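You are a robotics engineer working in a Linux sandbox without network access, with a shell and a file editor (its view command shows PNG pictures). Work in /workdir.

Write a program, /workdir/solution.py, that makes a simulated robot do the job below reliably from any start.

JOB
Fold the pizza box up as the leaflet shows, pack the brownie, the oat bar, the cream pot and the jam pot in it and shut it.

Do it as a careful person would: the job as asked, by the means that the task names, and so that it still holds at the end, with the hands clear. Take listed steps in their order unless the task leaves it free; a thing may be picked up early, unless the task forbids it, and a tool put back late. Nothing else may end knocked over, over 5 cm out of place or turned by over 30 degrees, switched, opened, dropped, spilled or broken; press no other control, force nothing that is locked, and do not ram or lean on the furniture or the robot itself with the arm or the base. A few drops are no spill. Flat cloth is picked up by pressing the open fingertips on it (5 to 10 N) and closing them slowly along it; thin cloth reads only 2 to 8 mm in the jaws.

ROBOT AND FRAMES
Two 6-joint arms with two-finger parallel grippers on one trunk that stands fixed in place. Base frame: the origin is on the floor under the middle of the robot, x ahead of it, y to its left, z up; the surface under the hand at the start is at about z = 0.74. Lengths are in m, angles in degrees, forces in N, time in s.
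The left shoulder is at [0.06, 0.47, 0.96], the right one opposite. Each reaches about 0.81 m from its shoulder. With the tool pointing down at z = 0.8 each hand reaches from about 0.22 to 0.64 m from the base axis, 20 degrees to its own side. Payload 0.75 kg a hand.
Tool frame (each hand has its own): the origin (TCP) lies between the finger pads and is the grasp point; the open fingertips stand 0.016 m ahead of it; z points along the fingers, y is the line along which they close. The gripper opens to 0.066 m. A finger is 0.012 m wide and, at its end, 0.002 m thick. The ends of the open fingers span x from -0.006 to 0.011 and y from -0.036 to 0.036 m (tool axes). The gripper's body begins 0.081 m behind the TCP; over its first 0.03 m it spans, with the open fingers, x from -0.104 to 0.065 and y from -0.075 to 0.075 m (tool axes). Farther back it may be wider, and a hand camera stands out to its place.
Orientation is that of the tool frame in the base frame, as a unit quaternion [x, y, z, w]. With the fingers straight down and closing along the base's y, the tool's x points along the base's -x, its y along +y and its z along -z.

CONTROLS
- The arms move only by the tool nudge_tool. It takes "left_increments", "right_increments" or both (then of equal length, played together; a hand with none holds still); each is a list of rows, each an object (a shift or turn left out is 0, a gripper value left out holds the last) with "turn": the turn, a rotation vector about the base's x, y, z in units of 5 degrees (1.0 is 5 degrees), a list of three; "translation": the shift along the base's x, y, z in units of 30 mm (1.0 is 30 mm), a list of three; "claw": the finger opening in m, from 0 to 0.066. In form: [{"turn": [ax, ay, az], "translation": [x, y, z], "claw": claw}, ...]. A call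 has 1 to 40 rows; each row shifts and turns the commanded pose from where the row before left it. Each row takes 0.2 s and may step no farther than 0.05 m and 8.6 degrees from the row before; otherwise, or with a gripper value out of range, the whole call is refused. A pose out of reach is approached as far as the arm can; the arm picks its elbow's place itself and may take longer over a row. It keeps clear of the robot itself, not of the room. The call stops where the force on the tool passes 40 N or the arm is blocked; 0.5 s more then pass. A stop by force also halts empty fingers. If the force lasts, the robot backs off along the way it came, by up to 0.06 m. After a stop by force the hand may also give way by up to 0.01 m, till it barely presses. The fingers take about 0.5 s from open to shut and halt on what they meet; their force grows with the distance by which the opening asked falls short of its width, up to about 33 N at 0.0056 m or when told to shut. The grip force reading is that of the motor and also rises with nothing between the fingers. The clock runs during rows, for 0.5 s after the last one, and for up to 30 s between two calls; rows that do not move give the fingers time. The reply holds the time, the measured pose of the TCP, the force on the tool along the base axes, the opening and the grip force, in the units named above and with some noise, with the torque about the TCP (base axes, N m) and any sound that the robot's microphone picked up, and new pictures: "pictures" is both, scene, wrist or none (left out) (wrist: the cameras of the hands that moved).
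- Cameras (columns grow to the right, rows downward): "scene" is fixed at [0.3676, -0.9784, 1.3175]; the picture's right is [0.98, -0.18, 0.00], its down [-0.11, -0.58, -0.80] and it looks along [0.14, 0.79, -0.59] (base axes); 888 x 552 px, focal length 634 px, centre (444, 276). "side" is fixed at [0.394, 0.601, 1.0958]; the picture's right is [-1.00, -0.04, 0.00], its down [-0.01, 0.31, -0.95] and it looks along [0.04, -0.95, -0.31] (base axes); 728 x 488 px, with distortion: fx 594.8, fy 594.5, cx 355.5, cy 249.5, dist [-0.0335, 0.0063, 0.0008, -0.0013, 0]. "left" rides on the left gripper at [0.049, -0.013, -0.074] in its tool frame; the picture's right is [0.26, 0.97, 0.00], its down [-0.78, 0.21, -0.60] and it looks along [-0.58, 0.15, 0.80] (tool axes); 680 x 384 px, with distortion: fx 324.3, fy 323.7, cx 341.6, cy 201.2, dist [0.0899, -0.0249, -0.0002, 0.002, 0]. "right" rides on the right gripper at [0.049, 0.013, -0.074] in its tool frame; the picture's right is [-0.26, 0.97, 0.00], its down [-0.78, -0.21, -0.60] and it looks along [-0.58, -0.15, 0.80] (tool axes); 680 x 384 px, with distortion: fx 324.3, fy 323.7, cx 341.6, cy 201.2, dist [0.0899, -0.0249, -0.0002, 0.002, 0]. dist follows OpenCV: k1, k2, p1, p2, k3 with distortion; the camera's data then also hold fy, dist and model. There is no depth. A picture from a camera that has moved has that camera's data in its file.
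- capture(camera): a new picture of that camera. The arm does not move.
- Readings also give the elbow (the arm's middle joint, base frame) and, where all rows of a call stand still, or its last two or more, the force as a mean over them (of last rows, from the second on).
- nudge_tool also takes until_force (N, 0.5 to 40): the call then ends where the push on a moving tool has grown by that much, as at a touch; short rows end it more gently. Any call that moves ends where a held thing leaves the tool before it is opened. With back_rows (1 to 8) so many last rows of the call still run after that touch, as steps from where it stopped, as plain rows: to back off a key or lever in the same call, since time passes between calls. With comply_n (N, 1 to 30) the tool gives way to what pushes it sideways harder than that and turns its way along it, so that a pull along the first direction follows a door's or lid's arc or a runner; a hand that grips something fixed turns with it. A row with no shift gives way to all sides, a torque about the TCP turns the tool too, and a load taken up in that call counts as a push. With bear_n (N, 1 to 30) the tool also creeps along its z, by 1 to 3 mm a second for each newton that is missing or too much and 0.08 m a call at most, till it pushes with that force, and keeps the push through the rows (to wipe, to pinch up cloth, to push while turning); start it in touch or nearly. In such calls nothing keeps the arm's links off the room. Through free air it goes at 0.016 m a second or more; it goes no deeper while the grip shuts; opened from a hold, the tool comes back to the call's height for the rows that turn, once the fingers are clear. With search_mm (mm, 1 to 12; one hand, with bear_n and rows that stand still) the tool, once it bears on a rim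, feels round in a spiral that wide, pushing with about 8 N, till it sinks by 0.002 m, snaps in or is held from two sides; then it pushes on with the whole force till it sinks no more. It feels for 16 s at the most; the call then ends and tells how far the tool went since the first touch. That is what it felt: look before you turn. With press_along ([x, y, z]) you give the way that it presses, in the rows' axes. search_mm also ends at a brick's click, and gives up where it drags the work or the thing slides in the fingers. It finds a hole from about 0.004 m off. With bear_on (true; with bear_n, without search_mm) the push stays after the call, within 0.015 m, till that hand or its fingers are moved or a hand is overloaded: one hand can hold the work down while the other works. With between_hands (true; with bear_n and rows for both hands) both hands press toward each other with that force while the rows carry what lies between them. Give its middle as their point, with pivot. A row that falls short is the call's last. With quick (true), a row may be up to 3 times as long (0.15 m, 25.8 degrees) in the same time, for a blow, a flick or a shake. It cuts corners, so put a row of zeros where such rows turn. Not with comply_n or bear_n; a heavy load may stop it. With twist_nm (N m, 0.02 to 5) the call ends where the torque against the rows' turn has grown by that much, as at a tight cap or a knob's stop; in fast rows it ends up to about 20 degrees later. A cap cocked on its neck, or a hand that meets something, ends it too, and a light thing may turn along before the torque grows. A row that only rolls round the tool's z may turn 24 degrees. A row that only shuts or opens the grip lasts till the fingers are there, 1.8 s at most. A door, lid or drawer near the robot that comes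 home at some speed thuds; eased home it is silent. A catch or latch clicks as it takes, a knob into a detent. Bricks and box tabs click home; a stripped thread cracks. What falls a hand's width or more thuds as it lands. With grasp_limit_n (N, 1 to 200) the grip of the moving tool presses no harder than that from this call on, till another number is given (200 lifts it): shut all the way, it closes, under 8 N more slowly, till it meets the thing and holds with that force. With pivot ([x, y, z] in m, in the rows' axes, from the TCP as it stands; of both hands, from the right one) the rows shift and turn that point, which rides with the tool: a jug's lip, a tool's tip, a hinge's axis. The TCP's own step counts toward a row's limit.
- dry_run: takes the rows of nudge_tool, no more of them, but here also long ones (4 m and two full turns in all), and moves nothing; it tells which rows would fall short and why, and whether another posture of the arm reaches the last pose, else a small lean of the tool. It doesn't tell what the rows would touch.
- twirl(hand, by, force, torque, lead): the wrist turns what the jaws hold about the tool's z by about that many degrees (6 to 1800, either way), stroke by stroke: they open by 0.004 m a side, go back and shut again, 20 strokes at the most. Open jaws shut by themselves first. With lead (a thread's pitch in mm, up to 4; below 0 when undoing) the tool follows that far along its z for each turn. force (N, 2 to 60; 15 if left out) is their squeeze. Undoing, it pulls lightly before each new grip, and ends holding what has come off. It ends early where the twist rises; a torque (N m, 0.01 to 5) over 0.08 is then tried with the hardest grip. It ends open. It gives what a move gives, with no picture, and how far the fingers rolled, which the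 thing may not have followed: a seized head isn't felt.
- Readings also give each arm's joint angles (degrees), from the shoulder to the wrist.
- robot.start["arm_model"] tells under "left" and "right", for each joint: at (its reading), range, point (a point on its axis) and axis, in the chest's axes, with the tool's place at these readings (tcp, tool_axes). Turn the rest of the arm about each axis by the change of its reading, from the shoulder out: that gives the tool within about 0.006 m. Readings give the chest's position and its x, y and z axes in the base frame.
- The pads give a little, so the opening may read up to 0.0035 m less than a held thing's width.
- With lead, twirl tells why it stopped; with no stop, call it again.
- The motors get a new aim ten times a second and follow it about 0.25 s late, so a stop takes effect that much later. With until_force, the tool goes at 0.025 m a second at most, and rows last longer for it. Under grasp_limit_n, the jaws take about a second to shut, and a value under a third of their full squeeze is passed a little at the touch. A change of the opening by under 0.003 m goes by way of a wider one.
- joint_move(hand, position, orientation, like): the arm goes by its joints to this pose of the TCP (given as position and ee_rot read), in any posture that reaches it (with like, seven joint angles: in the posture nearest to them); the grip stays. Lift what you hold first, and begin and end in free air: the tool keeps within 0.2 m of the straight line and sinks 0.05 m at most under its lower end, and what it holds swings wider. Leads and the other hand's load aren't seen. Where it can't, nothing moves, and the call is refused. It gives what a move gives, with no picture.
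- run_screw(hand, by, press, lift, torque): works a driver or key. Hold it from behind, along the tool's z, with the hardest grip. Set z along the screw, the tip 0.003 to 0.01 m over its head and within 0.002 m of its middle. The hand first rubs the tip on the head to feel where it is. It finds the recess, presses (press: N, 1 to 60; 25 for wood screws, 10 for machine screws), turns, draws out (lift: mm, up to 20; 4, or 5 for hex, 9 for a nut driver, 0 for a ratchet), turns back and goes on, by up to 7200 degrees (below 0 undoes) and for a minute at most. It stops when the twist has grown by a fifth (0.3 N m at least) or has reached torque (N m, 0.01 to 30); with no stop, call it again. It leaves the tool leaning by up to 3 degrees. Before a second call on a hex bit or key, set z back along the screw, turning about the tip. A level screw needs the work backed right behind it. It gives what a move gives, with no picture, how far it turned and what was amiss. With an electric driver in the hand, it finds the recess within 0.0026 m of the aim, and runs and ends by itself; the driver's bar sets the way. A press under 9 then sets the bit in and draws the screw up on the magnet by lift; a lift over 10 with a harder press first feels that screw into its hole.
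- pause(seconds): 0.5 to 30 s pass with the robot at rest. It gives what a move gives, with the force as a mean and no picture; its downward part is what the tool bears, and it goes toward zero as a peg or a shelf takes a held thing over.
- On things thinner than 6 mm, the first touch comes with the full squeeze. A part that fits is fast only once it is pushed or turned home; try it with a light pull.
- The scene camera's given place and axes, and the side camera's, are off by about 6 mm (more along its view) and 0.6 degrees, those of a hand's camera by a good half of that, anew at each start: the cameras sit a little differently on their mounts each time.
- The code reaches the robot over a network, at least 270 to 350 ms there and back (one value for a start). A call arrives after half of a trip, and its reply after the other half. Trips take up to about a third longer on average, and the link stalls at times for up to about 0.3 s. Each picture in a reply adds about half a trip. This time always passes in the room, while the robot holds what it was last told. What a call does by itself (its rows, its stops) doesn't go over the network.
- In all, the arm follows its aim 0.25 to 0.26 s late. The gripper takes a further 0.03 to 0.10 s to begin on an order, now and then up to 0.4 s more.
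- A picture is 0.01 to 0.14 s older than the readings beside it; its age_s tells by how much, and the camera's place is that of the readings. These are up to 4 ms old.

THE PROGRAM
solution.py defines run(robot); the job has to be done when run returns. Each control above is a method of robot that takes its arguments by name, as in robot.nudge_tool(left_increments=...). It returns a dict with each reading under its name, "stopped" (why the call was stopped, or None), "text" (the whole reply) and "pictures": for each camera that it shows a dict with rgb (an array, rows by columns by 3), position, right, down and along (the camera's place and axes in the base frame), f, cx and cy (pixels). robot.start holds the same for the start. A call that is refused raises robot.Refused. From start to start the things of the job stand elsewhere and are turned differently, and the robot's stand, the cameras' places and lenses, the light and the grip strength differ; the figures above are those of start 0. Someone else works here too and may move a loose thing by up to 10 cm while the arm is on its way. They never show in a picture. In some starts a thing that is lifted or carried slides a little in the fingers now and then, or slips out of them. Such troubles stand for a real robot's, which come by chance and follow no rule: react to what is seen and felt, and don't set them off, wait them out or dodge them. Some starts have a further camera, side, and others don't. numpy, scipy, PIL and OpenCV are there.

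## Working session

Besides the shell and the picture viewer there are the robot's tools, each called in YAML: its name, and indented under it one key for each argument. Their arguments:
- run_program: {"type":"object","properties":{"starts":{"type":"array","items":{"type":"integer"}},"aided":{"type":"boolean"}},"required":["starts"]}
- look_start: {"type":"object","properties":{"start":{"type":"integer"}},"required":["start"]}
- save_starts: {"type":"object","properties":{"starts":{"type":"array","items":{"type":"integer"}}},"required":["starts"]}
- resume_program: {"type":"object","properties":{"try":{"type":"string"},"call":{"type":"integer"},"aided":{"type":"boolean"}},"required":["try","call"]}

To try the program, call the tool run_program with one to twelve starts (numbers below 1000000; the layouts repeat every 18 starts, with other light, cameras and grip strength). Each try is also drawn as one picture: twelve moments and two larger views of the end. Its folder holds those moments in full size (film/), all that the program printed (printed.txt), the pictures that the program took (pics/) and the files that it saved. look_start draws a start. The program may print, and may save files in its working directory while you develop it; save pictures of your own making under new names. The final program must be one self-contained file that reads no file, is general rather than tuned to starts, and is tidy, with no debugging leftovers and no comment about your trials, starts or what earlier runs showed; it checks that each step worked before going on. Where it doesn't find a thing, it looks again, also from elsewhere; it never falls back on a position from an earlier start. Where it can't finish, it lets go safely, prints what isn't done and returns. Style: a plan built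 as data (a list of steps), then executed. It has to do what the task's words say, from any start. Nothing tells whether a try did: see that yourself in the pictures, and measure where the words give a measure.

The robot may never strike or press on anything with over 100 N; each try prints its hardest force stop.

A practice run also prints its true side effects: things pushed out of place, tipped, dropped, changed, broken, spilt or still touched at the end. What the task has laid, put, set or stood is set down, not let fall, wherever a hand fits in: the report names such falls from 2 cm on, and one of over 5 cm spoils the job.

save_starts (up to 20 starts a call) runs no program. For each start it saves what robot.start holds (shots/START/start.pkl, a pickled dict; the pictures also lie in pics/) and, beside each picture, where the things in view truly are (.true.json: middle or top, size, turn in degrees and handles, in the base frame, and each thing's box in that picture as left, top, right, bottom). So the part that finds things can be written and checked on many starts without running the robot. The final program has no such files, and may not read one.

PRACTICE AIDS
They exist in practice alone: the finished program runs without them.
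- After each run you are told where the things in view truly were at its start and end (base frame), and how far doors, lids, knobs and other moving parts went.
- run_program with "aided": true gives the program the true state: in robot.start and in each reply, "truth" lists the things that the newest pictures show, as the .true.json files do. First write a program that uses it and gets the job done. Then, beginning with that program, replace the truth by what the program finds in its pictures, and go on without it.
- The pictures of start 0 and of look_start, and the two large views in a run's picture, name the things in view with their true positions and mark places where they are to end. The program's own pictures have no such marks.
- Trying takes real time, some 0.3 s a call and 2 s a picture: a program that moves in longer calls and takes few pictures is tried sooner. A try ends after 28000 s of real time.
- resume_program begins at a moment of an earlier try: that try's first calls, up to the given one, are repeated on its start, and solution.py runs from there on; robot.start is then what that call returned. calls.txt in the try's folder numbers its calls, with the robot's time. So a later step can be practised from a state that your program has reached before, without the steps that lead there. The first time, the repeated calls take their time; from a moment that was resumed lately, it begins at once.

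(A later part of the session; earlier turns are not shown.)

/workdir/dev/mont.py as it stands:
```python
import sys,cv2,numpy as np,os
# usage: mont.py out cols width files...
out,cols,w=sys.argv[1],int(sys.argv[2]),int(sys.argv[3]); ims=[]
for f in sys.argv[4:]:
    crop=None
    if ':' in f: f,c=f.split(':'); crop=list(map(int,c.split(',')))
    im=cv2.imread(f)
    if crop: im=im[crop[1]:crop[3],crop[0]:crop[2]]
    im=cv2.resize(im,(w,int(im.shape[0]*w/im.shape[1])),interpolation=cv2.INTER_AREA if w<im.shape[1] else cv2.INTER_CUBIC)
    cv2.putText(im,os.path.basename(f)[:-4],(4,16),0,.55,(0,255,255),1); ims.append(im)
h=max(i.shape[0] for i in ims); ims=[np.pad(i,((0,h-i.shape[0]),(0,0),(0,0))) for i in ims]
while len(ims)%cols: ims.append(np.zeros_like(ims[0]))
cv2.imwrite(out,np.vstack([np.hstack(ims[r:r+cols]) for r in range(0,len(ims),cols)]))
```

View /workdir/dev/a.png

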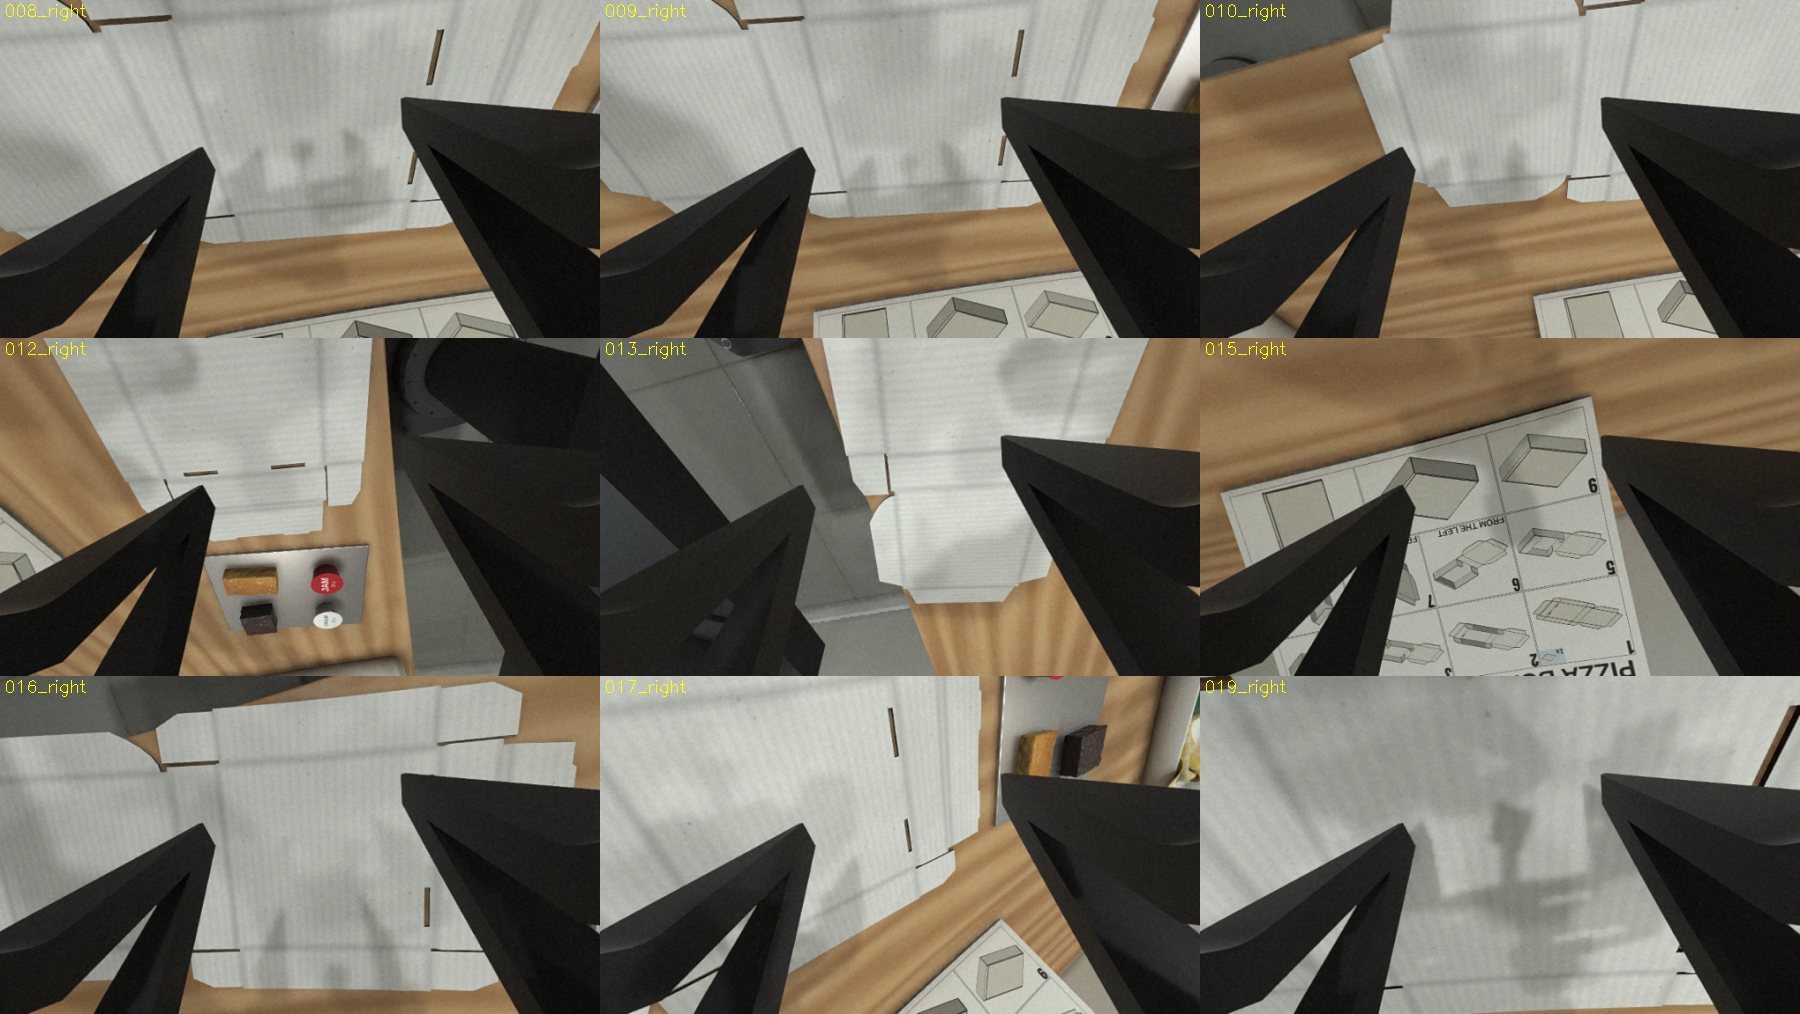

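View /workdir/dev/b.png

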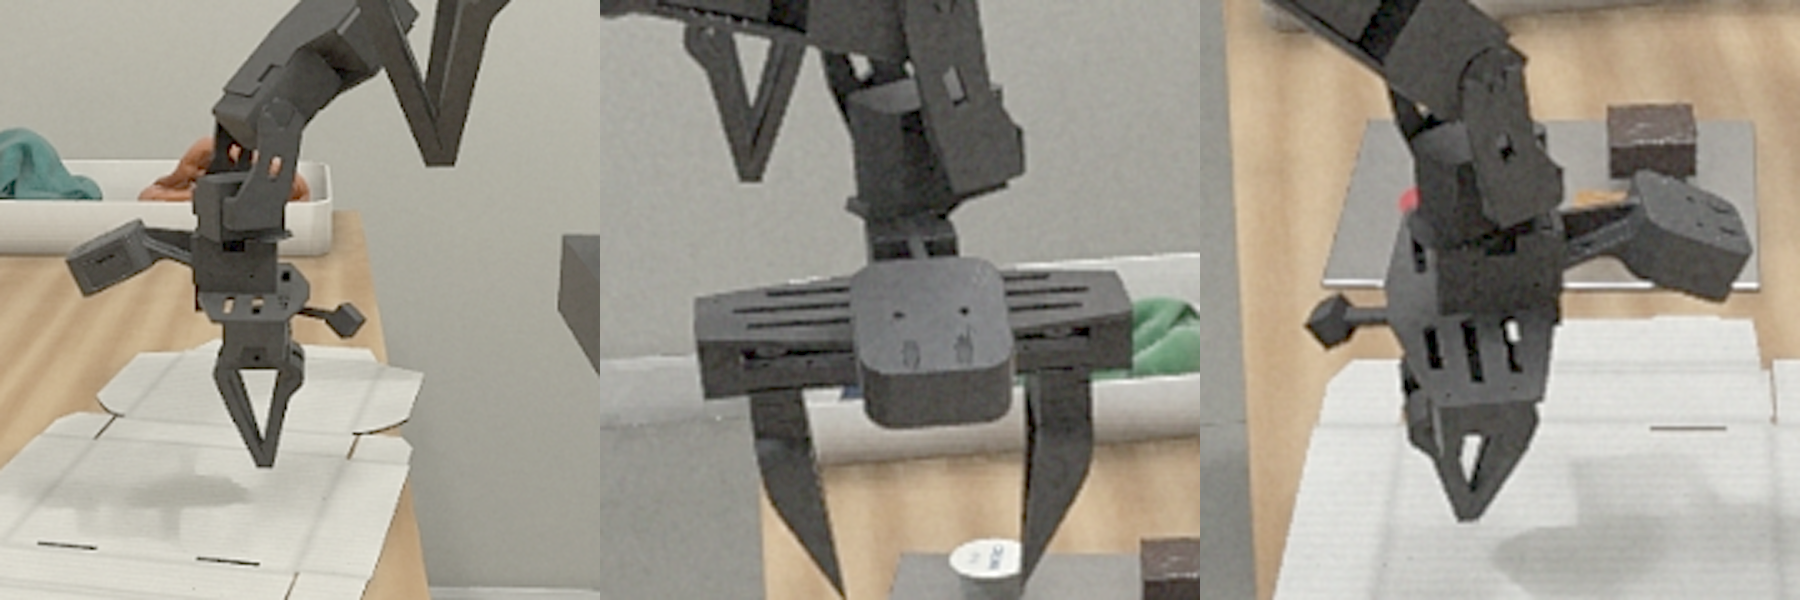

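```bash
cd /workdir; cat > dev/util.py <<'E'
import pickle, json, glob, numpy as np, cv2
from scipy.spatial.transform import Rotation as Rot
np.set_printoptions(precision=4, suppress=True, linewidth=160)
def rz(a): return Rot.from_euler('z',a,degrees=True).as_matrix()
def start(s): return pickle.load(open(f'/workdir/shots/{s}/start.pkl','rb'))
def truth(s):
    th={}
    for f in glob.glob(f'/workdir/shots/{s}/pics/*.true.json'):
        for t in json.load(open(f))['things']: th[t['name']]=t
    return th
def proj(pic,P):
    R=np.array([pic['right'],pic['down'],pic['along']]); c=(np.asarray(P)-pic['position'])@R.T
    x=c[...,0]/c[...,2]; y=c[...,1]/c[...,2]
    k1,k2,p1,p2,k3=pic.get('dist',np.zeros(5)); r=x*x+y*y; g=1+k1*r+k2*r*r+k3*r**3
    return np.stack([pic['f']*(x*g+2*p1*x*y+p2*(r+2*x*x))+pic['cx'],pic.get('fy',pic['f'])*(y*g+p1*(r+2*y*y)+2*p2*x*y)+pic['cy']],-1)
E
python3 - <<'E'
import sys; sys.path.insert(0,'/workdir/dev')
from util import *
out=[]
for s in (0,13):
    d=start(s); b=truth(s)['pizza box']; pic=d['pictures']['scene']
    X,Y=np.meshgrid(np.arange(-150,150,1/3),np.arange(-210,370,1/3),indexing='ij')
    P=np.stack([X,Y,np.zeros_like(X)],-1)/1000@rz(b['yaw']).T+[b['centre'][0],b['centre'][1],0.743]
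    uv=proj(pic,P).astype(np.float32)
    im=cv2.remap(pic['rgb'][:,:,::-1],uv[...,0],uv[...,1],cv2.INTER_CUBIC)
    for x in range(-150,150,50): cv2.line(im,(0,(x+150)*3),(20,(x+150)*3),(255,0,0),1)
    out.append(im)
cv2.imwrite('/workdir/dev/a.png',out[0])
E
```

```text
(no output)
```

View /workdir/dev/a.png

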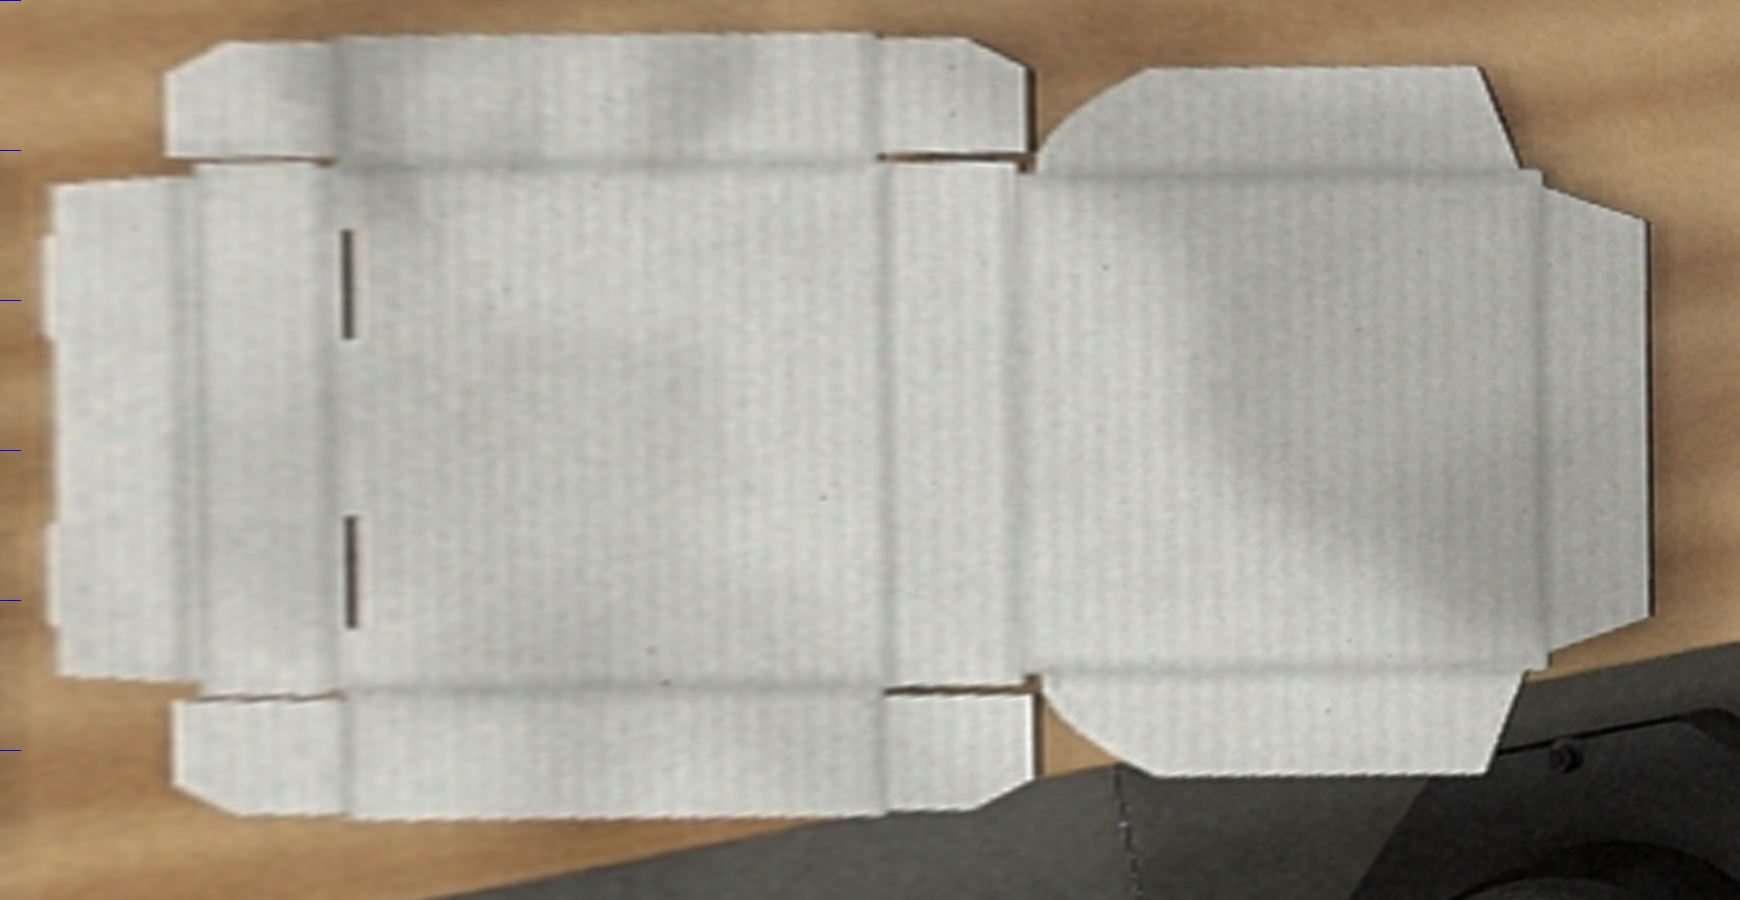

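```bash
cd /workdir; cat > dev/fit0.py <<'E'
from util import *
from scipy.optimize import least_squares
from scipy.ndimage import map_coordinates, gaussian_filter
HALF=np.array([(0,-182),(31,-182),(32,-185.5),(64,-185.5),(65,-182),(81.3,-182),(83.5,-141.6),(83.5,-135),(88,-134.6),(88,-92),(90,-92),(90,-143),(118,-143),(128,-123),(128,-88),(130,-88),(130,88),(128,88),(128,118),(118,137),(90,137),(90,92),(87,92),(87,135),(83,135),(83,141),(94,147),(106,160),(117,178),(117,287),(83,301),(83,308),(79,309),(66,341),(0,341)],float)
def segs(half=HALF):
    full=np.vstack([half,(half[::-1]*[-1,1])[1:]])
    S=[(full[i],full[i+1]) for i in range(len(full)-1)]
    return S
def samples(S,step=4,minlen=9):
    P=[];N=[];I=[]
    for i,(a,b) in enumerate(S):
        L=np.linalg.norm(b-a)
        if L<minlen: continue
        if abs(a[0])<91 and abs(a[0])>86 and abs(a[0]-b[0])<1: continue
        t=(b-a)/L
        for s in np.linspace(2.5,L-2.5,max(2,int(L/step))): P.append(a+t*s);N.append([t[1],-t[0]]);I.append(i)
    return np.array(P),np.array(N),np.array(I)
def moved(pic,x,about):
    R=Rot.from_rotvec(x[3:]).as_matrix(); q=dict(pic)
    q['position']=about+R@(pic['position']-about)+x[:3]
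    for k in('right','down','along'): q[k]=R@pic[k]
    return q
def fit(pic,c,yaw,about,ranges=(40,25,12,6,3,3),draw=None):
    P,N,I=samples(segs()); R=rz(yaw)
    W=np.c_[P,np.zeros(len(P))]/1000@R.T+[c[0],c[1],.743]; WN=np.c_[N,np.zeros(len(P))]@R.T
    B=gaussian_filter(pic['rgb'][:,:,2].astype(float),0.8); G=gaussian_filter(pic['rgb'].max(2).astype(float),.8); h,w=B.shape; x=np.zeros(6)
    top=np.percentile(B,90)
    for r in ranges:
        q=moved(pic,x,about); uv=proj(q,W); t=proj(q,W+0.001*np.cross([0,0,1],WN))-uv; n=np.c_[t[:,1],-t[:,0]]; n/=np.linalg.norm(n,axis=1)[:,None]
        n*=np.sign(((proj(q,W+.001*WN)-uv)*n).sum(1))[:,None]
        cc=(W-q['position'])@np.array([q['right'],q['down'],q['along']]).T
        s=np.arange(-r-3,r+3.1,.5); pts=uv[:,None]+s[None,:,None]*n[:,None]
        v=map_coordinates(B,[pts[...,1],pts[...,0]],order=1,cval=np.nan); g=map_coordinates(G,[pts[...,1],pts[...,0]],order=1,cval=np.nan)
        d=np.nan_to_num((v[:,4:-8]-v[:,8:-4])*(v[:,:-12]>.55*top)*(g[:,12:]>.3*top))
        k=d.argmax(1); ok=(d.max(1)>.12*top)&(cc[:,2]>0.02)&(np.abs(cc[:,0]/cc[:,2])<1.2)&(np.abs(cc[:,1]/cc[:,2])<.8)&(k>0)&(k<d.shape[1]-1)
        k=np.clip(k,1,d.shape[1]-2); i=np.arange(len(k)); off=.5*(d[i,k-1]-d[i,k+1])/np.minimum(d[i,k-1]-2*d[i,k]+d[i,k+1],-1e-6)
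        tgt=uv+(s[k+6]+.5*np.clip(off,-1,1))[:,None]*n
        f=lambda x:np.r_[((proj(moved(pic,x,about),W[ok])-tgt[ok])*n[ok]).sum(1),x[:3]/.01*r/10,x[3:]/.06*r/10]
        x=least_squares(f,x,loss='cauchy',f_scale=max(.6,r/5),x_scale=[.01]*3+[.03]*3).x
    res=f(x)[:-6]; scale=((proj(q,W+.001*WN)-uv)*n).sum(1)
    if draw:
        im=pic['rgb'][:,:,::-1].copy()
        for p in proj(moved(pic,x,about),W):
            if np.abs(p).max()<2000: cv2.circle(im,(int(round(p[0])),int(round(p[1]))),1,(0,0,255),-1)
        for p in tgt[ok]: im[int(np.clip(round(p[1]),0,h-1)),int(np.clip(round(p[0]),0,w-1))]=(0,255,0)
        cv2.imwrite(draw,im)
    return x,ok.sum(),np.median(np.abs(res)),(I[ok],P[ok],-res/scale[ok])
if __name__=='__main__':
    from collections import defaultdict
    acc=defaultdict(list)
    for s in range(18):
        d=start(s); b=truth(s)['pizza box']; pic=d['pictures']['scene']
        x,n,r,(I,P,e)=fit(pic,b['centre'],b['yaw'],np.array(b['centre']),ranges=(15,8,4,3,3))
        print(s,np.round(x[:3]*1000,1),np.round(np.degrees(x[3:]),2),n,round(r,2))
        for i,p,ee in zip(I,P,e): acc[i].append((p[0],p[1],ee))
    S=segs()
    for i in sorted(acc):
        a=np.array(acc[i]); t=(a[:,:2]-S[i][0])@(S[i][1]-S[i][0])/np.sum((S[i][1]-S[i][0])**2)
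        print(i,S[i],len(a),np.round([np.median(a[t<.5,2]),np.median(a[t>.5,2])],1))
E
cd dev; python3 fit0.py; python3 - <<'E'
from fit0 import *
log=pickle.load(open('/workdir/runs/002_start0/log.pkl','rb'))
for i,(tag,rep,cmd) in enumerate(log):
    if 'right' in rep['pictures']:
        x,n,r,_=fit(rep['pictures']['right'],[.462,-.25],169,np.array(rep['right_position']),draw=f'f{i:02d}.png')
        print(i,np.round(x[:3]*1000,1),np.round(np.degrees(x[3:]),2),n,round(r,2),rep['right_joint angles'])
E
```

```text
0 [-8.2  0.8 -4.8] [-0.33  0.38 -0.4 ] 362 0.26
1 [-4.6  6.2  7.4] [0.2  0.09 0.6 ] 368 0.21
2 [14.8  5.   7. ] [-0.22 -0.25 -0.52] 368 0.2
3 [-5.1 11.6 -2.7] [-0.01  0.28 -0.38] 368 0.21
4 [-2.5 -6.   4.2] [0.28 0.39 0.14] 366 0.18
5 [-9.2 -9.1  5.6] [-0.15  1.12  0.74] 317 0.15
6 [ -6.1  13.9 -13.9] [-0.96 -0.45  1.29] 368 0.17
7 [-1.2 -7.8  9.9] [-0.29 -0.14  0.44] 368 0.18
8 [-2.   2.6 -3.3] [-0.49 -0.43  0.48] 368 0.18
9 [ 7.7 -7.  -6.9] [ 0.32 -0.02 -0.42] 304 0.16
10 [-14.7   3.2   8.5] [ 0.29 -0.18  0.09] 368 0.18
11 [ 7.  -6.8 -0.5] [-0.33  0.39 -0.62] 317 0.21
12 [ 0.4 -6.5 -2.1] [-0.26 -0.01  0.26] 368 0.16
13 [ 1.5 12.3 -1.5] [ 0.22  0.11 -0.53] 368 0.18
14 [ 2.8 -6.6 -5.3] [ 0.11  0.29 -0.3 ] 308 0.16
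15 [-10.6   2.2  -1.9] [ 0.02  0.29 -0.02] 368 0.19
16 [4.4 9.6 4.8] [ 0.05 -0.77  0.37] 368 0.14
17 [ 2.4 10.9  3.4] [ 0.44 -0.51 -0.68] 368 0.14
0 (array([   0., -182.]), array([  31., -182.])) 125 [-0.1 -0.1]
2 (array([  32. , -185.5]), array([  64. , -185.5])) 136 [-0.6 -0.6]
4 (array([  65., -182.]), array([  81.3, -182. ])) 67 [-0.1 -0.1]
5 (array([  81.3, -182. ]), array([  83.5, -141.6])) 169 [-0.1  0.2]
11 (array([  90., -143.]), array([ 118., -143.])) 119 [0.7 0.6]
12 (array([ 118., -143.]), array([ 128., -123.])) 85 [0.2 0.1]
13 (array([ 128., -123.]), array([128., -88.])) 136 [-0.2 -0.2]
15 (array([130., -88.]), array([130.,  88.])) 744 [-0.3 -0.2]
17 (array([128.,  88.]), array([128., 118.])) 112 [-0.1 -0.1]
18 (array([128., 118.]), array([118., 137.])) 82 [-0.   0.2]
19 (array([118., 137.]), array([ 90., 137.])) 122 [0.9 1. ]
25 (array([ 83., 141.]), array([ 94., 147.])) 54 [1.3 2.1]
26 (array([ 94., 147.]), array([106., 160.])) 69 [1.9 1.7]
27 (array([106., 160.]), array([117., 178.])) 86 [1.1 0.2]
28 (array([117., 178.]), array([117., 287.])) 449 [0.3 0.3]
29 (array([117., 287.]), array([ 83., 301.])) 149 [-0.4 -0.5]
32 (array([ 79., 309.]), array([ 66., 341.])) 128 [-1.5 -0.6]
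33 (array([ 66., 341.]), array([  0., 341.])) 253 [0.4 0.3]
34 (array([  0., 341.]), array([-66., 341.])) 282 [0.4 0.4]
35 (array([-66., 341.]), array([-79., 309.])) 143 [-0.5 -1.5]
38 (array([-83., 301.]), array([-117.,  287.])) 162 [-0.7 -0.5]
39 (array([-117.,  287.]), array([-117.,  178.])) 486 [0.4 0.3]
40 (array([-117.,  178.]), array([-106.,  160.])) 90 [0.4 1.1]
41 (array([-106.,  160.]), array([-94., 147.])) 72 [1.7 2. ]
42 (array([-94., 147.]), array([-83., 141.])) 54 [2.1 1.5]
48 (array([-90., 137.]), array([-118.,  137.])) 126 [0.5 0.8]
49 (array([-118.,  137.]), array([-128.,  118.])) 90 [ 0.2 -0.1]
50 (array([-128.,  118.]), array([-128.,   88.])) 126 [-0.2 -0.1]
52 (array([-130.,   88.]), array([-130.,  -88.])) 792 [-0.2 -0.3]
54 (array([-128.,  -88.]), array([-128., -123.])) 144 [-0.1 -0.2]
55 (array([-128., -123.]), array([-118., -143.])) 90 [0.2 0.1]
56 (array([-118., -143.]), array([ -90., -143.])) 126 [1.  1.3]
62 (array([ -83.5, -141.6]), array([ -81.3, -182. ])) 180 [ 0.1 -0.1]
63 (array([ -81.3, -182. ]), array([ -65., -182.])) 72 [-0.   0.2]
65 (array([ -64. , -185.5]), array([ -32. , -185.5])) 144 [-0.5 -0.4]
67 (array([ -31., -182.]), array([  -0., -182.])) 126 [ 0.1 -0. ]
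0 [ 0.4  1.  -3.6] [ 1.42  0.68 -0.65] 115 0.17 [33.0, 12.6, 0.0, 96.0, 0.1, 72.5, 32.7]
4 [ 2.7  0.6 -3.2] [ 1.18  0.96 -1.27] 89 0.11 [32.8, 15.8, 0.0, 103.1, 0.2, 60.4, 32.4]
5 [ 2.   1.1 -5. ] [ 1.41  0.83 -0.78] 115 0.19 [32.7, 12.7, 0.0, 97.0, 0.2, 71.7, 32.4]
6 [-10.5   1.5  -9.8] [ 1.82 -2.64 -0.27] 122 0.15 [3.7, -8.2, 0.0, 120.8, 0.8, 68.2, 3.1]
7 [ 1.8  0.6 -4.2] [ 1.46  0.84 -0.7 ] 114 0.14 [32.4, 10.5, 0.0, 97.0, 0.4, 72.0, 32.3]
8 [-3.8  0.4 -3.8] [ 1.62 -0.21 -0.72] 135 0.1 [32.5, 11.6, 0.0, 95.6, 1.0, 73.7, -57.5]
9 [-2.9  0.4 -3.6] [ 1.96  0.43 -0.45] 180 0.22 [33.4, 11.7, 0.0, 95.6, -1.3, 73.6, 123.3]
10 [ -2.5   9.  -10.4] [-0.84 -1.01 -2.59] 124 0.08 [37.3, 10.0, 0.0, 111.7, -29.1, 38.5, 56.9]
11 [0. 0. 0.] [0. 0. 0.] 0 nan [36.1, 41.5, 0.0, 58.5, -20.6, 56.4, 43.5]
12 [-3.6 -0.1 -2.7] [ 1.9  -0.18 -0.78] 210 0.2 [26.4, 32.8, 0.0, 74.5, 10.8, 95.8, 25.5]
13 [ 8.6 -9.2 -1.5] [ 2.38  0.5  -0.25] 107 0.18 [16.3, 14.8, 0.0, 111.3, 43.5, 53.2, -9.8]
14 [-29.   -0.6   7.5] [ 3.32 -0.74  2.13] 141 0.11 [42.8, 31.9, 0.0, 80.5, -24.5, 91.9, 46.8]
15 [ 2.4 -0.2  0.3] [ 1.46  1.54 -0.9 ] 36 0.2 [31.6, 30.9, 0.0, 103.2, -0.2, 46.3, 31.4]
16 [2.8 0.5 9.8] [-4.02  1.14 -1.09] 8 0.19 [31.5, 30.8, 0.0, 103.4, -0.1, 46.0, 31.3]
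numpy/_core/fromnumeric.py:3860: RuntimeWarning: Mean of empty slice.
  return _methods._mean(a, axis=axis, dtype=dtype,
numpy/_core/_methods.py:144: RuntimeWarning: invalid value encountered in scalar divide
  ret = ret.dtype.type(ret / rcount)
```

```bash
cd /workdir; cat > dev/lib1.py <<'E'
import time, pickle, json
import numpy as np, cv2
from scipy.spatial.transform import Rotation as Rot
np.set_printoptions(precision=1, suppress=True, linewidth=200)
DOWN = np.array([[-1.,0,0],[0,1,0],[0,0,-1]])
def rz(a): return Rot.from_euler('z',a,degrees=True).as_matrix()
def ry(a): return Rot.from_euler('y',a,degrees=True).as_matrix()
def rx(a): return Rot.from_euler('x',a,degrees=True).as_matrix()
def rot(ax,a): return Rot.from_rotvec(np.array(ax,float)/np.linalg.norm(ax)*a,degrees=True).as_matrix()
TIP=np.array([0,0,.016])
SH={'right side':'RS','left side':'LS','right front ear':'RFE','left front ear':'LFE','right back ear':'RBE','left back ear':'LBE','front wall':'FW','wall top':'WT','inner wall':'IW','back wall':'BW','right lid wing':'RW','left lid wing':'LW'}
class Rig:
    """poses: (tip position mm in box frame, R in box frame, claw mm)"""
    def __init__(s, robot, cmd=None):
        s.r=robot; s.last=robot.start; s.log=[]; s.n=0; s.th={}
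        s.cmd={h:s.meas(h) for h in('left','right')}; s.claw={h:robot.start[h+'_gripper_width'] for h in s.cmd}
        if cmd: s.cmd={h:(np.array(v[:3]),Rot.from_quat(v[3:7]).as_matrix()) for h,v in cmd.items()}; s.claw={h:v[7] for h,v in cmd.items()}
        s.err={'right':(np.array([0,0,-.002]),Rot.from_rotvec([1.5,.5,-.8],degrees=True).as_matrix()),'left':(np.zeros(3),np.eye(3))}
        s.truth(robot.start); s.frame()
    def state(s):
        print('STATE',s.n,{h:[round(float(x),5) for x in [*s.cmd[h][0],*Rot.from_matrix(s.cmd[h][1]).as_quat(),s.claw[h]]] for h in s.cmd})
    def truth(s,rep):
        new={t['name']:t for t in rep.get('truth',[])}; s.th.update(new); return new
    def frame(s):
        if 'pizza box' in s.th:
            b=s.th['pizza box']; s.o=np.array([*b['centre'][:2],.74]); s.B=rz(b['yaw'])
    def meas(s,h,rep=None):
        rep=rep or s.last
        return np.array(rep[h+'_position']),Rot.from_quat(rep[h+'_ee_rot']).as_matrix()
    def tobase(s,h,p,R):
        R=s.B@R; p=s.o+s.B@(np.array(p,float)/1000)-R@TIP
        return p-s.err[h][0],s.err[h][1].T@R
    def tobox(s,h,p,R):
        R=s.err[h][1]@R; return (p+s.err[h][0]+R@TIP-s.o)@s.B*1000,s.B.T@R
    def at(s,h): return s.tobox(h,*s.meas(h))
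    def rows(s,h,path,step,ang):
        rows=[]; p0,R0=s.cmd[h]; c0=s.claw[h]
        for w in path:
            p,R=s.tobase(h,w[0],w[1]); c=w[2]/1000 if len(w)>2 and w[2] is not None else c0
            dp=p-p0; dr=Rot.from_matrix(R@R0.T).as_rotvec(degrees=True)
            n=max(1,int(np.ceil(max(np.linalg.norm(dp)/step*1000,np.linalg.norm(dr)/ang)-1e-6)))
            if len(w)>3: n=max(n,w[3])
            for i in range(n): rows.append({'translation':list(map(float,dp/n/.03)),'turn':list(map(float,dr/n/5)),'claw':float(np.clip(c0+(c-c0)*(i+1)/n,0,.066))})
            p0,R0,c0=p,R,c
        s.cmd[h]=(p0,R0); s.claw[h]=c0
        return rows
    def go(s,h,*path,step=30,ang=8,tag='',pic=None,**kw):
        rows=s.rows(h,path,step,ang)
        for i in range(0,len(rows),40):
            rep=s.r.nudge_tool(**{h+'_increments':rows[i:i+40]},**kw,**({'pictures':pic} if pic and i+40>=len(rows) else {})); s.n+=1
            if rep['stopped']: break
        s.note(rep,tag,h,pic); return rep
    def settle(s,h,p,R,c=None,n=2,tag='settle',pic=None):
        for i in range(n):
            pm,Rm=s.at(h); pc,Rc=s.tobox(h,*s.cmd[h])
            s.go(h,(pc+.9*(np.array(p)-pm),R@Rm.T@Rc,c),tag=tag,pic=pic if i==n-1 else None)
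    def snap(s,cam,tag=''):
        rep=s.r.capture(camera=cam); s.n+=1; print(s.n,tag,cam,s.tstr(rep)); s.log.append((tag,dict(rep),dict(s.cmd)))
    def tstr(s,rep):
        new=s.truth(rep); out=' '.join(f"{SH.get(n[10:],n[10:])}={t['now']:.0f}" for n,t in sorted(new.items()) if 'now' in t and abs(t['now'])>.5)
        if 'pizza box' in new:
            b=new['pizza box']; out+=f" box={(np.array(b['centre'])-s.o)@s.B*1000} yaw={b['yaw']} tilt={b['tilt']}"
        return out
    def note(s,rep,tag,h,pic):
        s.last=rep; p,R=s.at(h); pc,Rc=s.tobox(h,*s.cmd[h])
        print(f"{s.n} {tag} {h[0]} p={p} d={p-pc} dr={Rot.from_matrix(R@Rc.T).as_rotvec(degrees=True)} F={np.array(rep[h+'_wrist_force'])@s.B} w={rep[h+'_gripper_width']*1000:.1f} g={rep[h+'_finger_force']}",rep['stopped'] or '',s.tstr(rep) if pic else '', ' '.join(l for l in rep['text'].split('\n') if 'sound' in l or 'hear' in l or 'click' in l))
        s.log.append((tag,dict(rep),dict(s.cmd)))
    def save(s):
        s.state(); pickle.dump(s.log,open('log.pkl','wb'))
def down(az):
    """tool straight down, its x (camera side) pointing to azimuth az in the box frame"""
    return rz(az)@np.diag([1.,-1,-1])
E
cat > dev/e.py <<'E'
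def run(robot):
    g=Rig(robot); h='right'
    R0=down(90)   # closing along x_b, camera on the lid side
    R=ry(3)@R0
    g.go(h,([110,0,60],R,66),tag='above')
    g.go(h,([110,0,15],R,66),tag='near',pic='both'); g.settle(h,[110,0,12],R)
    pc,Rc=g.tobox(h,*g.cmd[h])
    for i in range(6):
        pc=pc-[0,0,4]; g.go(h,(pc,Rc,66),tag='down')
    g.snap('right')
    # close keeping inner finger fixed
    for w in (62,58,54,50,46):
        pc=pc-[2,0,0]; g.go(h,(pc,Rc,w),tag='close',pic='wrist')
    g.state()
    piv=pc-[23,0,0]
    for a in (5,10,20,30):
        Q=ry(-a); g.go(h,(piv+Q@(pc-piv),Q@Rc,46),tag='tilt',pic='both')
    g.save()
E
cat > dev/mk.sh <<'E'
cd /workdir; cat dev/lib1.py dev/e.py > solution.py
E
sh dev/mk.sh
```

```text
(no output)
```

run_program:
  starts: [0]
  aided: true

```text
start 0: the program ran to its end; ended at 26 s after 20 calls; force stops 1, the hardest at 44 N; side effects: none; picture: runs/003_start0/film.png
truly, at the start (base frame, m): pizza box middle [0.462, -0.25, 0.741], turned 169.0 degrees; brownie middle [0.557, 0.09, 0.757], turned -98.0 degrees; pizza box inside top [0.462, -0.252, 0.743], turned 169.0 degrees; oat bar middle [0.535, 0.0, 0.755], turned -15.0 degrees; cream pot middle [0.449, 0.113, 0.755], turned -102.0 degrees; jam pot middle [0.431, 0.025, 0.755], turned -102.0 degrees; pizza box right side middle [0.356, -0.23, 0.741], turned to 0.0 degrees (shut 90.0, open 0.0); pizza box right front ear middle [0.378, -0.116, 0.741], turned to -0.0 degrees (shut 90.0, open 0.0); pizza box front wall middle [0.484, -0.139, 0.741], turned to -0.0 degrees (shut 90.0, open 0.0); pizza box wall top middle [0.488, -0.114, 0.741], turned to 0.0 degrees (shut 90.0, open 0.0); pizza box right back ear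 middle [0.335, -0.34, 0.741], turned to 0.0 degrees (shut 90.0, open 0.0); pizza box back wall middle [0.441, -0.361, 0.741], turned to -0.0 degrees (shut 90.0, open 0.0); pizza box inner wall middle [0.493, -0.09, 0.741], turned to 0.0 degrees (shut 90.0, open 0.0); snack tray middle [0.494, 0.057, 0.742], turned -102.0 degrees; pizza box left side middle [0.569, -0.27, 0.741], turned to 0.0 degrees (shut 90.0, open 0.0); pizza box left front ear middle [0.59, -0.157, 0.741], turned to -0.0 degrees (shut 90.0, open 0.0)
truly, at the end (base frame, m): pizza box middle [0.464, -0.25, 0.741], turned 169.0 degrees; brownie middle [0.557, 0.09, 0.757], turned -98.0 degrees; pizza box inside top [0.464, -0.252, 0.743], turned 169.0 degrees; oat bar middle [0.535, 0.0, 0.755], turned -15.0 degrees; cream pot middle [0.449, 0.113, 0.755], turned -102.0 degrees; jam pot middle [0.431, 0.025, 0.755], turned -102.0 degrees; pizza box right side middle [0.358, -0.23, 0.741], turned to 0.0 degrees (shut 90.0, open 0.0); pizza box right back ear middle [0.337, -0.34, 0.741], turned to 0.0 degrees (shut 90.0, open 0.0); pizza box right front ear middle [0.38, -0.116, 0.742], turned to 0.0 degrees (shut 90.0, open 0.0); pizza box front wall middle [0.486, -0.139, 0.742], turned to 0.0 degrees (shut 90.0, open 0.0); pizza box back wall middle [0.442, -0.361, 0.741], turned to -0.0 degrees (shut 90.0, open 0.0); pizza box wall top middle [0.49, -0.115, 0.742], turned to -0.0 degrees (shut 90.0, open 0.0); pizza box inner wall middle [0.495, -0.091, 0.742], turned to -0.0 degrees (shut 90.0, open 0.0); pizza box left side middle [0.57, -0.271, 0.741], turned to -0.0 degrees (shut 90.0, open 0.0); pizza box right lid wing middle [0.324, -0.451, 0.741], turned to 0.0 degrees (shut 90.0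, open 0.0); pizza box left back ear middle [0.548, -0.381, 0.741], turned to 0.0 degrees (shut 90.0, open 0.0)
truly, parts that move: pizza box right side turns from 90 (shut) to 0 (open) degrees: 0 at the start, 0 to 0 on the way, 0 at the end; pizza box right front ear turns from 90 (shut) to 0 (open) degrees: -0 at the start, -0 to -0 on the way, 0 at the end; pizza box front wall turns from 90 (shut) to 0 (open) degrees: -0 at the start, -0 to -0 on the way, 0 at the end; pizza box wall top turns from 90 (shut) to 0 (open) degrees: 0 at the start, 0 to 0 on the way, -0 at the end; pizza box right back ear turns from 90 (shut) to 0 (open) degrees: 0 at the start, 0 to 0 on the way, 0 at the end; pizza box back wall turns from 90 (shut) to 0 (open) degrees: -0 at the start, -0 to -0 on the way, -0 at the end; pizza box inner wall turns from 90 (shut) to 0 (open) degrees: 0 at the start, 0 to 0 on the way, -0 at the end; pizza box left side turns from 90 (shut) to 0 (open) degrees: 0 at the start, 0 to 0 on the way, -0 at the end
[110.1   0.   11.5] d=[0.6 0.7 6.7] dr=[-0.8 -0.7  0.2] F=[-0.7 -0.5  2. ] w=65.9 g=0.0   
5 down r p=[110.5  -0.4   7.5] d=[0.9 0.2 6.7] dr=[-0.8 -0.8  0.2] F=[-0.6  0.2  3.1] w=65.9 g=0.2   
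6 down r p=[111.1   0.1   3.3] d=[1.5 0.8 6.5] dr=[-0.7 -0.9  0.2] F=[-1.2 -0.4  3.5] w=65.9 g=0.1   
7 down r p=[111.1   0.1  -0.3] d=[1.5 0.7 6.9] dr=[-0.8 -0.8  0.2] F=[ 0.2 -1.2  4.7] w=65.9 g=0.0   
8 down r p=[111.   -0.   -0.4] d=[ 1.4  0.6 10.8] dr=[-0.8 -0.8  0.3] F=[ 1.7  2.  16. ] w=65.9 g=0.1   
9 down r p=[110.9  -0.1  -0.6] d=[ 1.4  0.5 14.6] dr=[-0.8 -0.8  0.6] F=[ 5.5  7.1 26.4] w=65.9 g=0.2   
10 down r p=[110.8  -0.2  -0.6] d=[ 1.3  0.4 18.6] dr=[-0.8 -0.8  0.6] F=[ 9.7 10.7 31.8] w=65.9 g=0.0   
11  right  box=[0. 0. 1.] yaw=169.0 tilt=0
12 close r p=[112.9  -0.5  -0.6] d=[ 5.3  0.2 18.6] dr=[-0.7 -1.1  1.3] F=[2.  1.2 9. ] w=62.5 g=1.1 stopped in row 1 (right hand): the force on the tool passed its limit at 44 N (the readings are from after the stop); the commanded pose is now the measured one  box=[0. 0. 1.] yaw=169.0 tilt=0 
13 close r p=[113.5  -0.8  -0.5] d=[ 7.9 -0.1 18.7] dr=[-0.7 -1.1  1.5] F=[ 2.3 -1.3  3.2] w=58.8 g=1.3   box=[0. 0. 1.] yaw=169.0 tilt=0 
14 close r p=[110.3   1.3  -0.4] d=[ 6.7  1.9 18.8] dr=[-0.7 -1.   0.9] F=[2.7 2.3 2. ] w=54.0 g=0.1   box=[0. 0. 1.] yaw=169.0 tilt=0 
15 close r p=[108.3   1.2  -0.1] d=[ 6.7  1.8 19.1] dr=[-0.8 -0.9  0.9] F=[3.1 3.6 1.2] w=50.0 g=0.1   box=[0. 0. 1.] yaw=169.0 tilt=0 
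16 close r p=[104.8  -0.8   2. ] d=[ 5.3 -0.2 21.2] dr=[-1.1 -0.9  0.9] F=[4.7 4.7 0.9] w=45.9 g=0.1   box=[-2.  -0.4  1. ] yaw=169.0 tilt=0 
STATE 16 {'left': [0.3506, 0.0529, 1.022, 0.002, 0.99998, 0.005, -0.003, 0.0659], 'right': [0.36335, -0.23002, 0.73876, -0.64302, 0.76461, -0.04186, 0.01252, 0.046]}
17 tilt r p=[103.9  -0.7   4.1] d=[ 4.4 -0.1 21.3] dr=[-1.1 -0.2  1.1] F=[4.1 4.5 2.4] w=45.9 g=0.0   box=[-2.  -0.4  1. ] yaw=169.0 tilt=0 
18 tilt r p=[103.7  -1.6   6.1] d=[ 4.5 -1.  21.3] dr=[-1.2 -0.4  0.8] F=[4.2 3.9 0.8] w=45.9 g=0.1   box=[-2.  -0.4  1. ] yaw=169.0 tilt=0 
19 tilt r p=[102.9  -1.3  10.3] d=[ 4.7 -0.7 21.6] dr=[-1.5 -0.5  0.6] F=[5.4 4.2 2. ] w=45.9 g=0.0   box=[-2.  -0.4  1. ] yaw=169.0 tilt=0 
20 tilt r p=[100.7  -0.4  13.3] d=[ 4.2  0.2 21. ] dr=[-1.3 -0.2  0.5] F=[6.  3.8 1.7] w=45.9 g=0.1   box=[-2.  -0.4  1. ] yaw=169.0 tilt=0 
STATE 20 {'left': [0.3506, 0.0529, 1.022, 0.002, 0.99998, 0.005, -0.003, 0.0659], 'right': [0.37435, -0.23216, 0.74866, -0.62642, 0.74768, 0.1583, -0.15338, 0.046]}
```

```bash
cd /workdir/runs/003_start0/pics; ls | grep png | tr '\n' ' '; python3 /workdir/dev/mont.py /workdir/dev/a.png 2 680 011_right.png 015_right.png 016_right.png 018_right.png; python3 - <<'E'
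import sys; sys.path.insert(0,'/workdir/dev')
from util import *
log=pickle.load(open('/workdir/runs/002_start0/log.pkl','rb'))
im=log[-2][1]['pictures']['right']['rgb'][:,:,::-1]; im2=log[-1][1]['pictures']['right']['rgb'][:,:,::-1]
f=lambda a:cv2.resize((255*(a/255.)**.6).astype(np.uint8),None,fx=6,fy=6,interpolation=cv2.INTER_CUBIC)
cv2.imwrite('/workdir/dev/b.png',np.hstack([f(im[150:230,200:280]),f(im[95:175,430:510]),f(im2[120:200,300:380])]))
E
```

```text
000_left.png 000_right.png 000_scene.png 000_side.png 002_right.png 002_scene.png 012_right.png 013_right.png 014_right.png 016_right.png 017_right.png 018_right.png 019_right.png 019_scene.png 020_right.png 020_scene.png 021_right.png 021_scene.png 022_right.png 022_scene.png [ WARN:0@0.011] global loadsave.cpp:275 findDecoder imread_('011_right.png'): can't open/read file: check file path/integrity
Traceback (most recent call last):
  File "/workdir/dev/mont.py", line 9, in <module>
    im=cv2.resize(im,(w,int(im.shape[0]*w/im.shape[1])),interpolation=cv2.INTER_AREA if w<im.shape[1] else cv2.INTER_CUBIC)
                            ^^^^^^^^
AttributeError: 'NoneType' object has no attribute 'shape'
```

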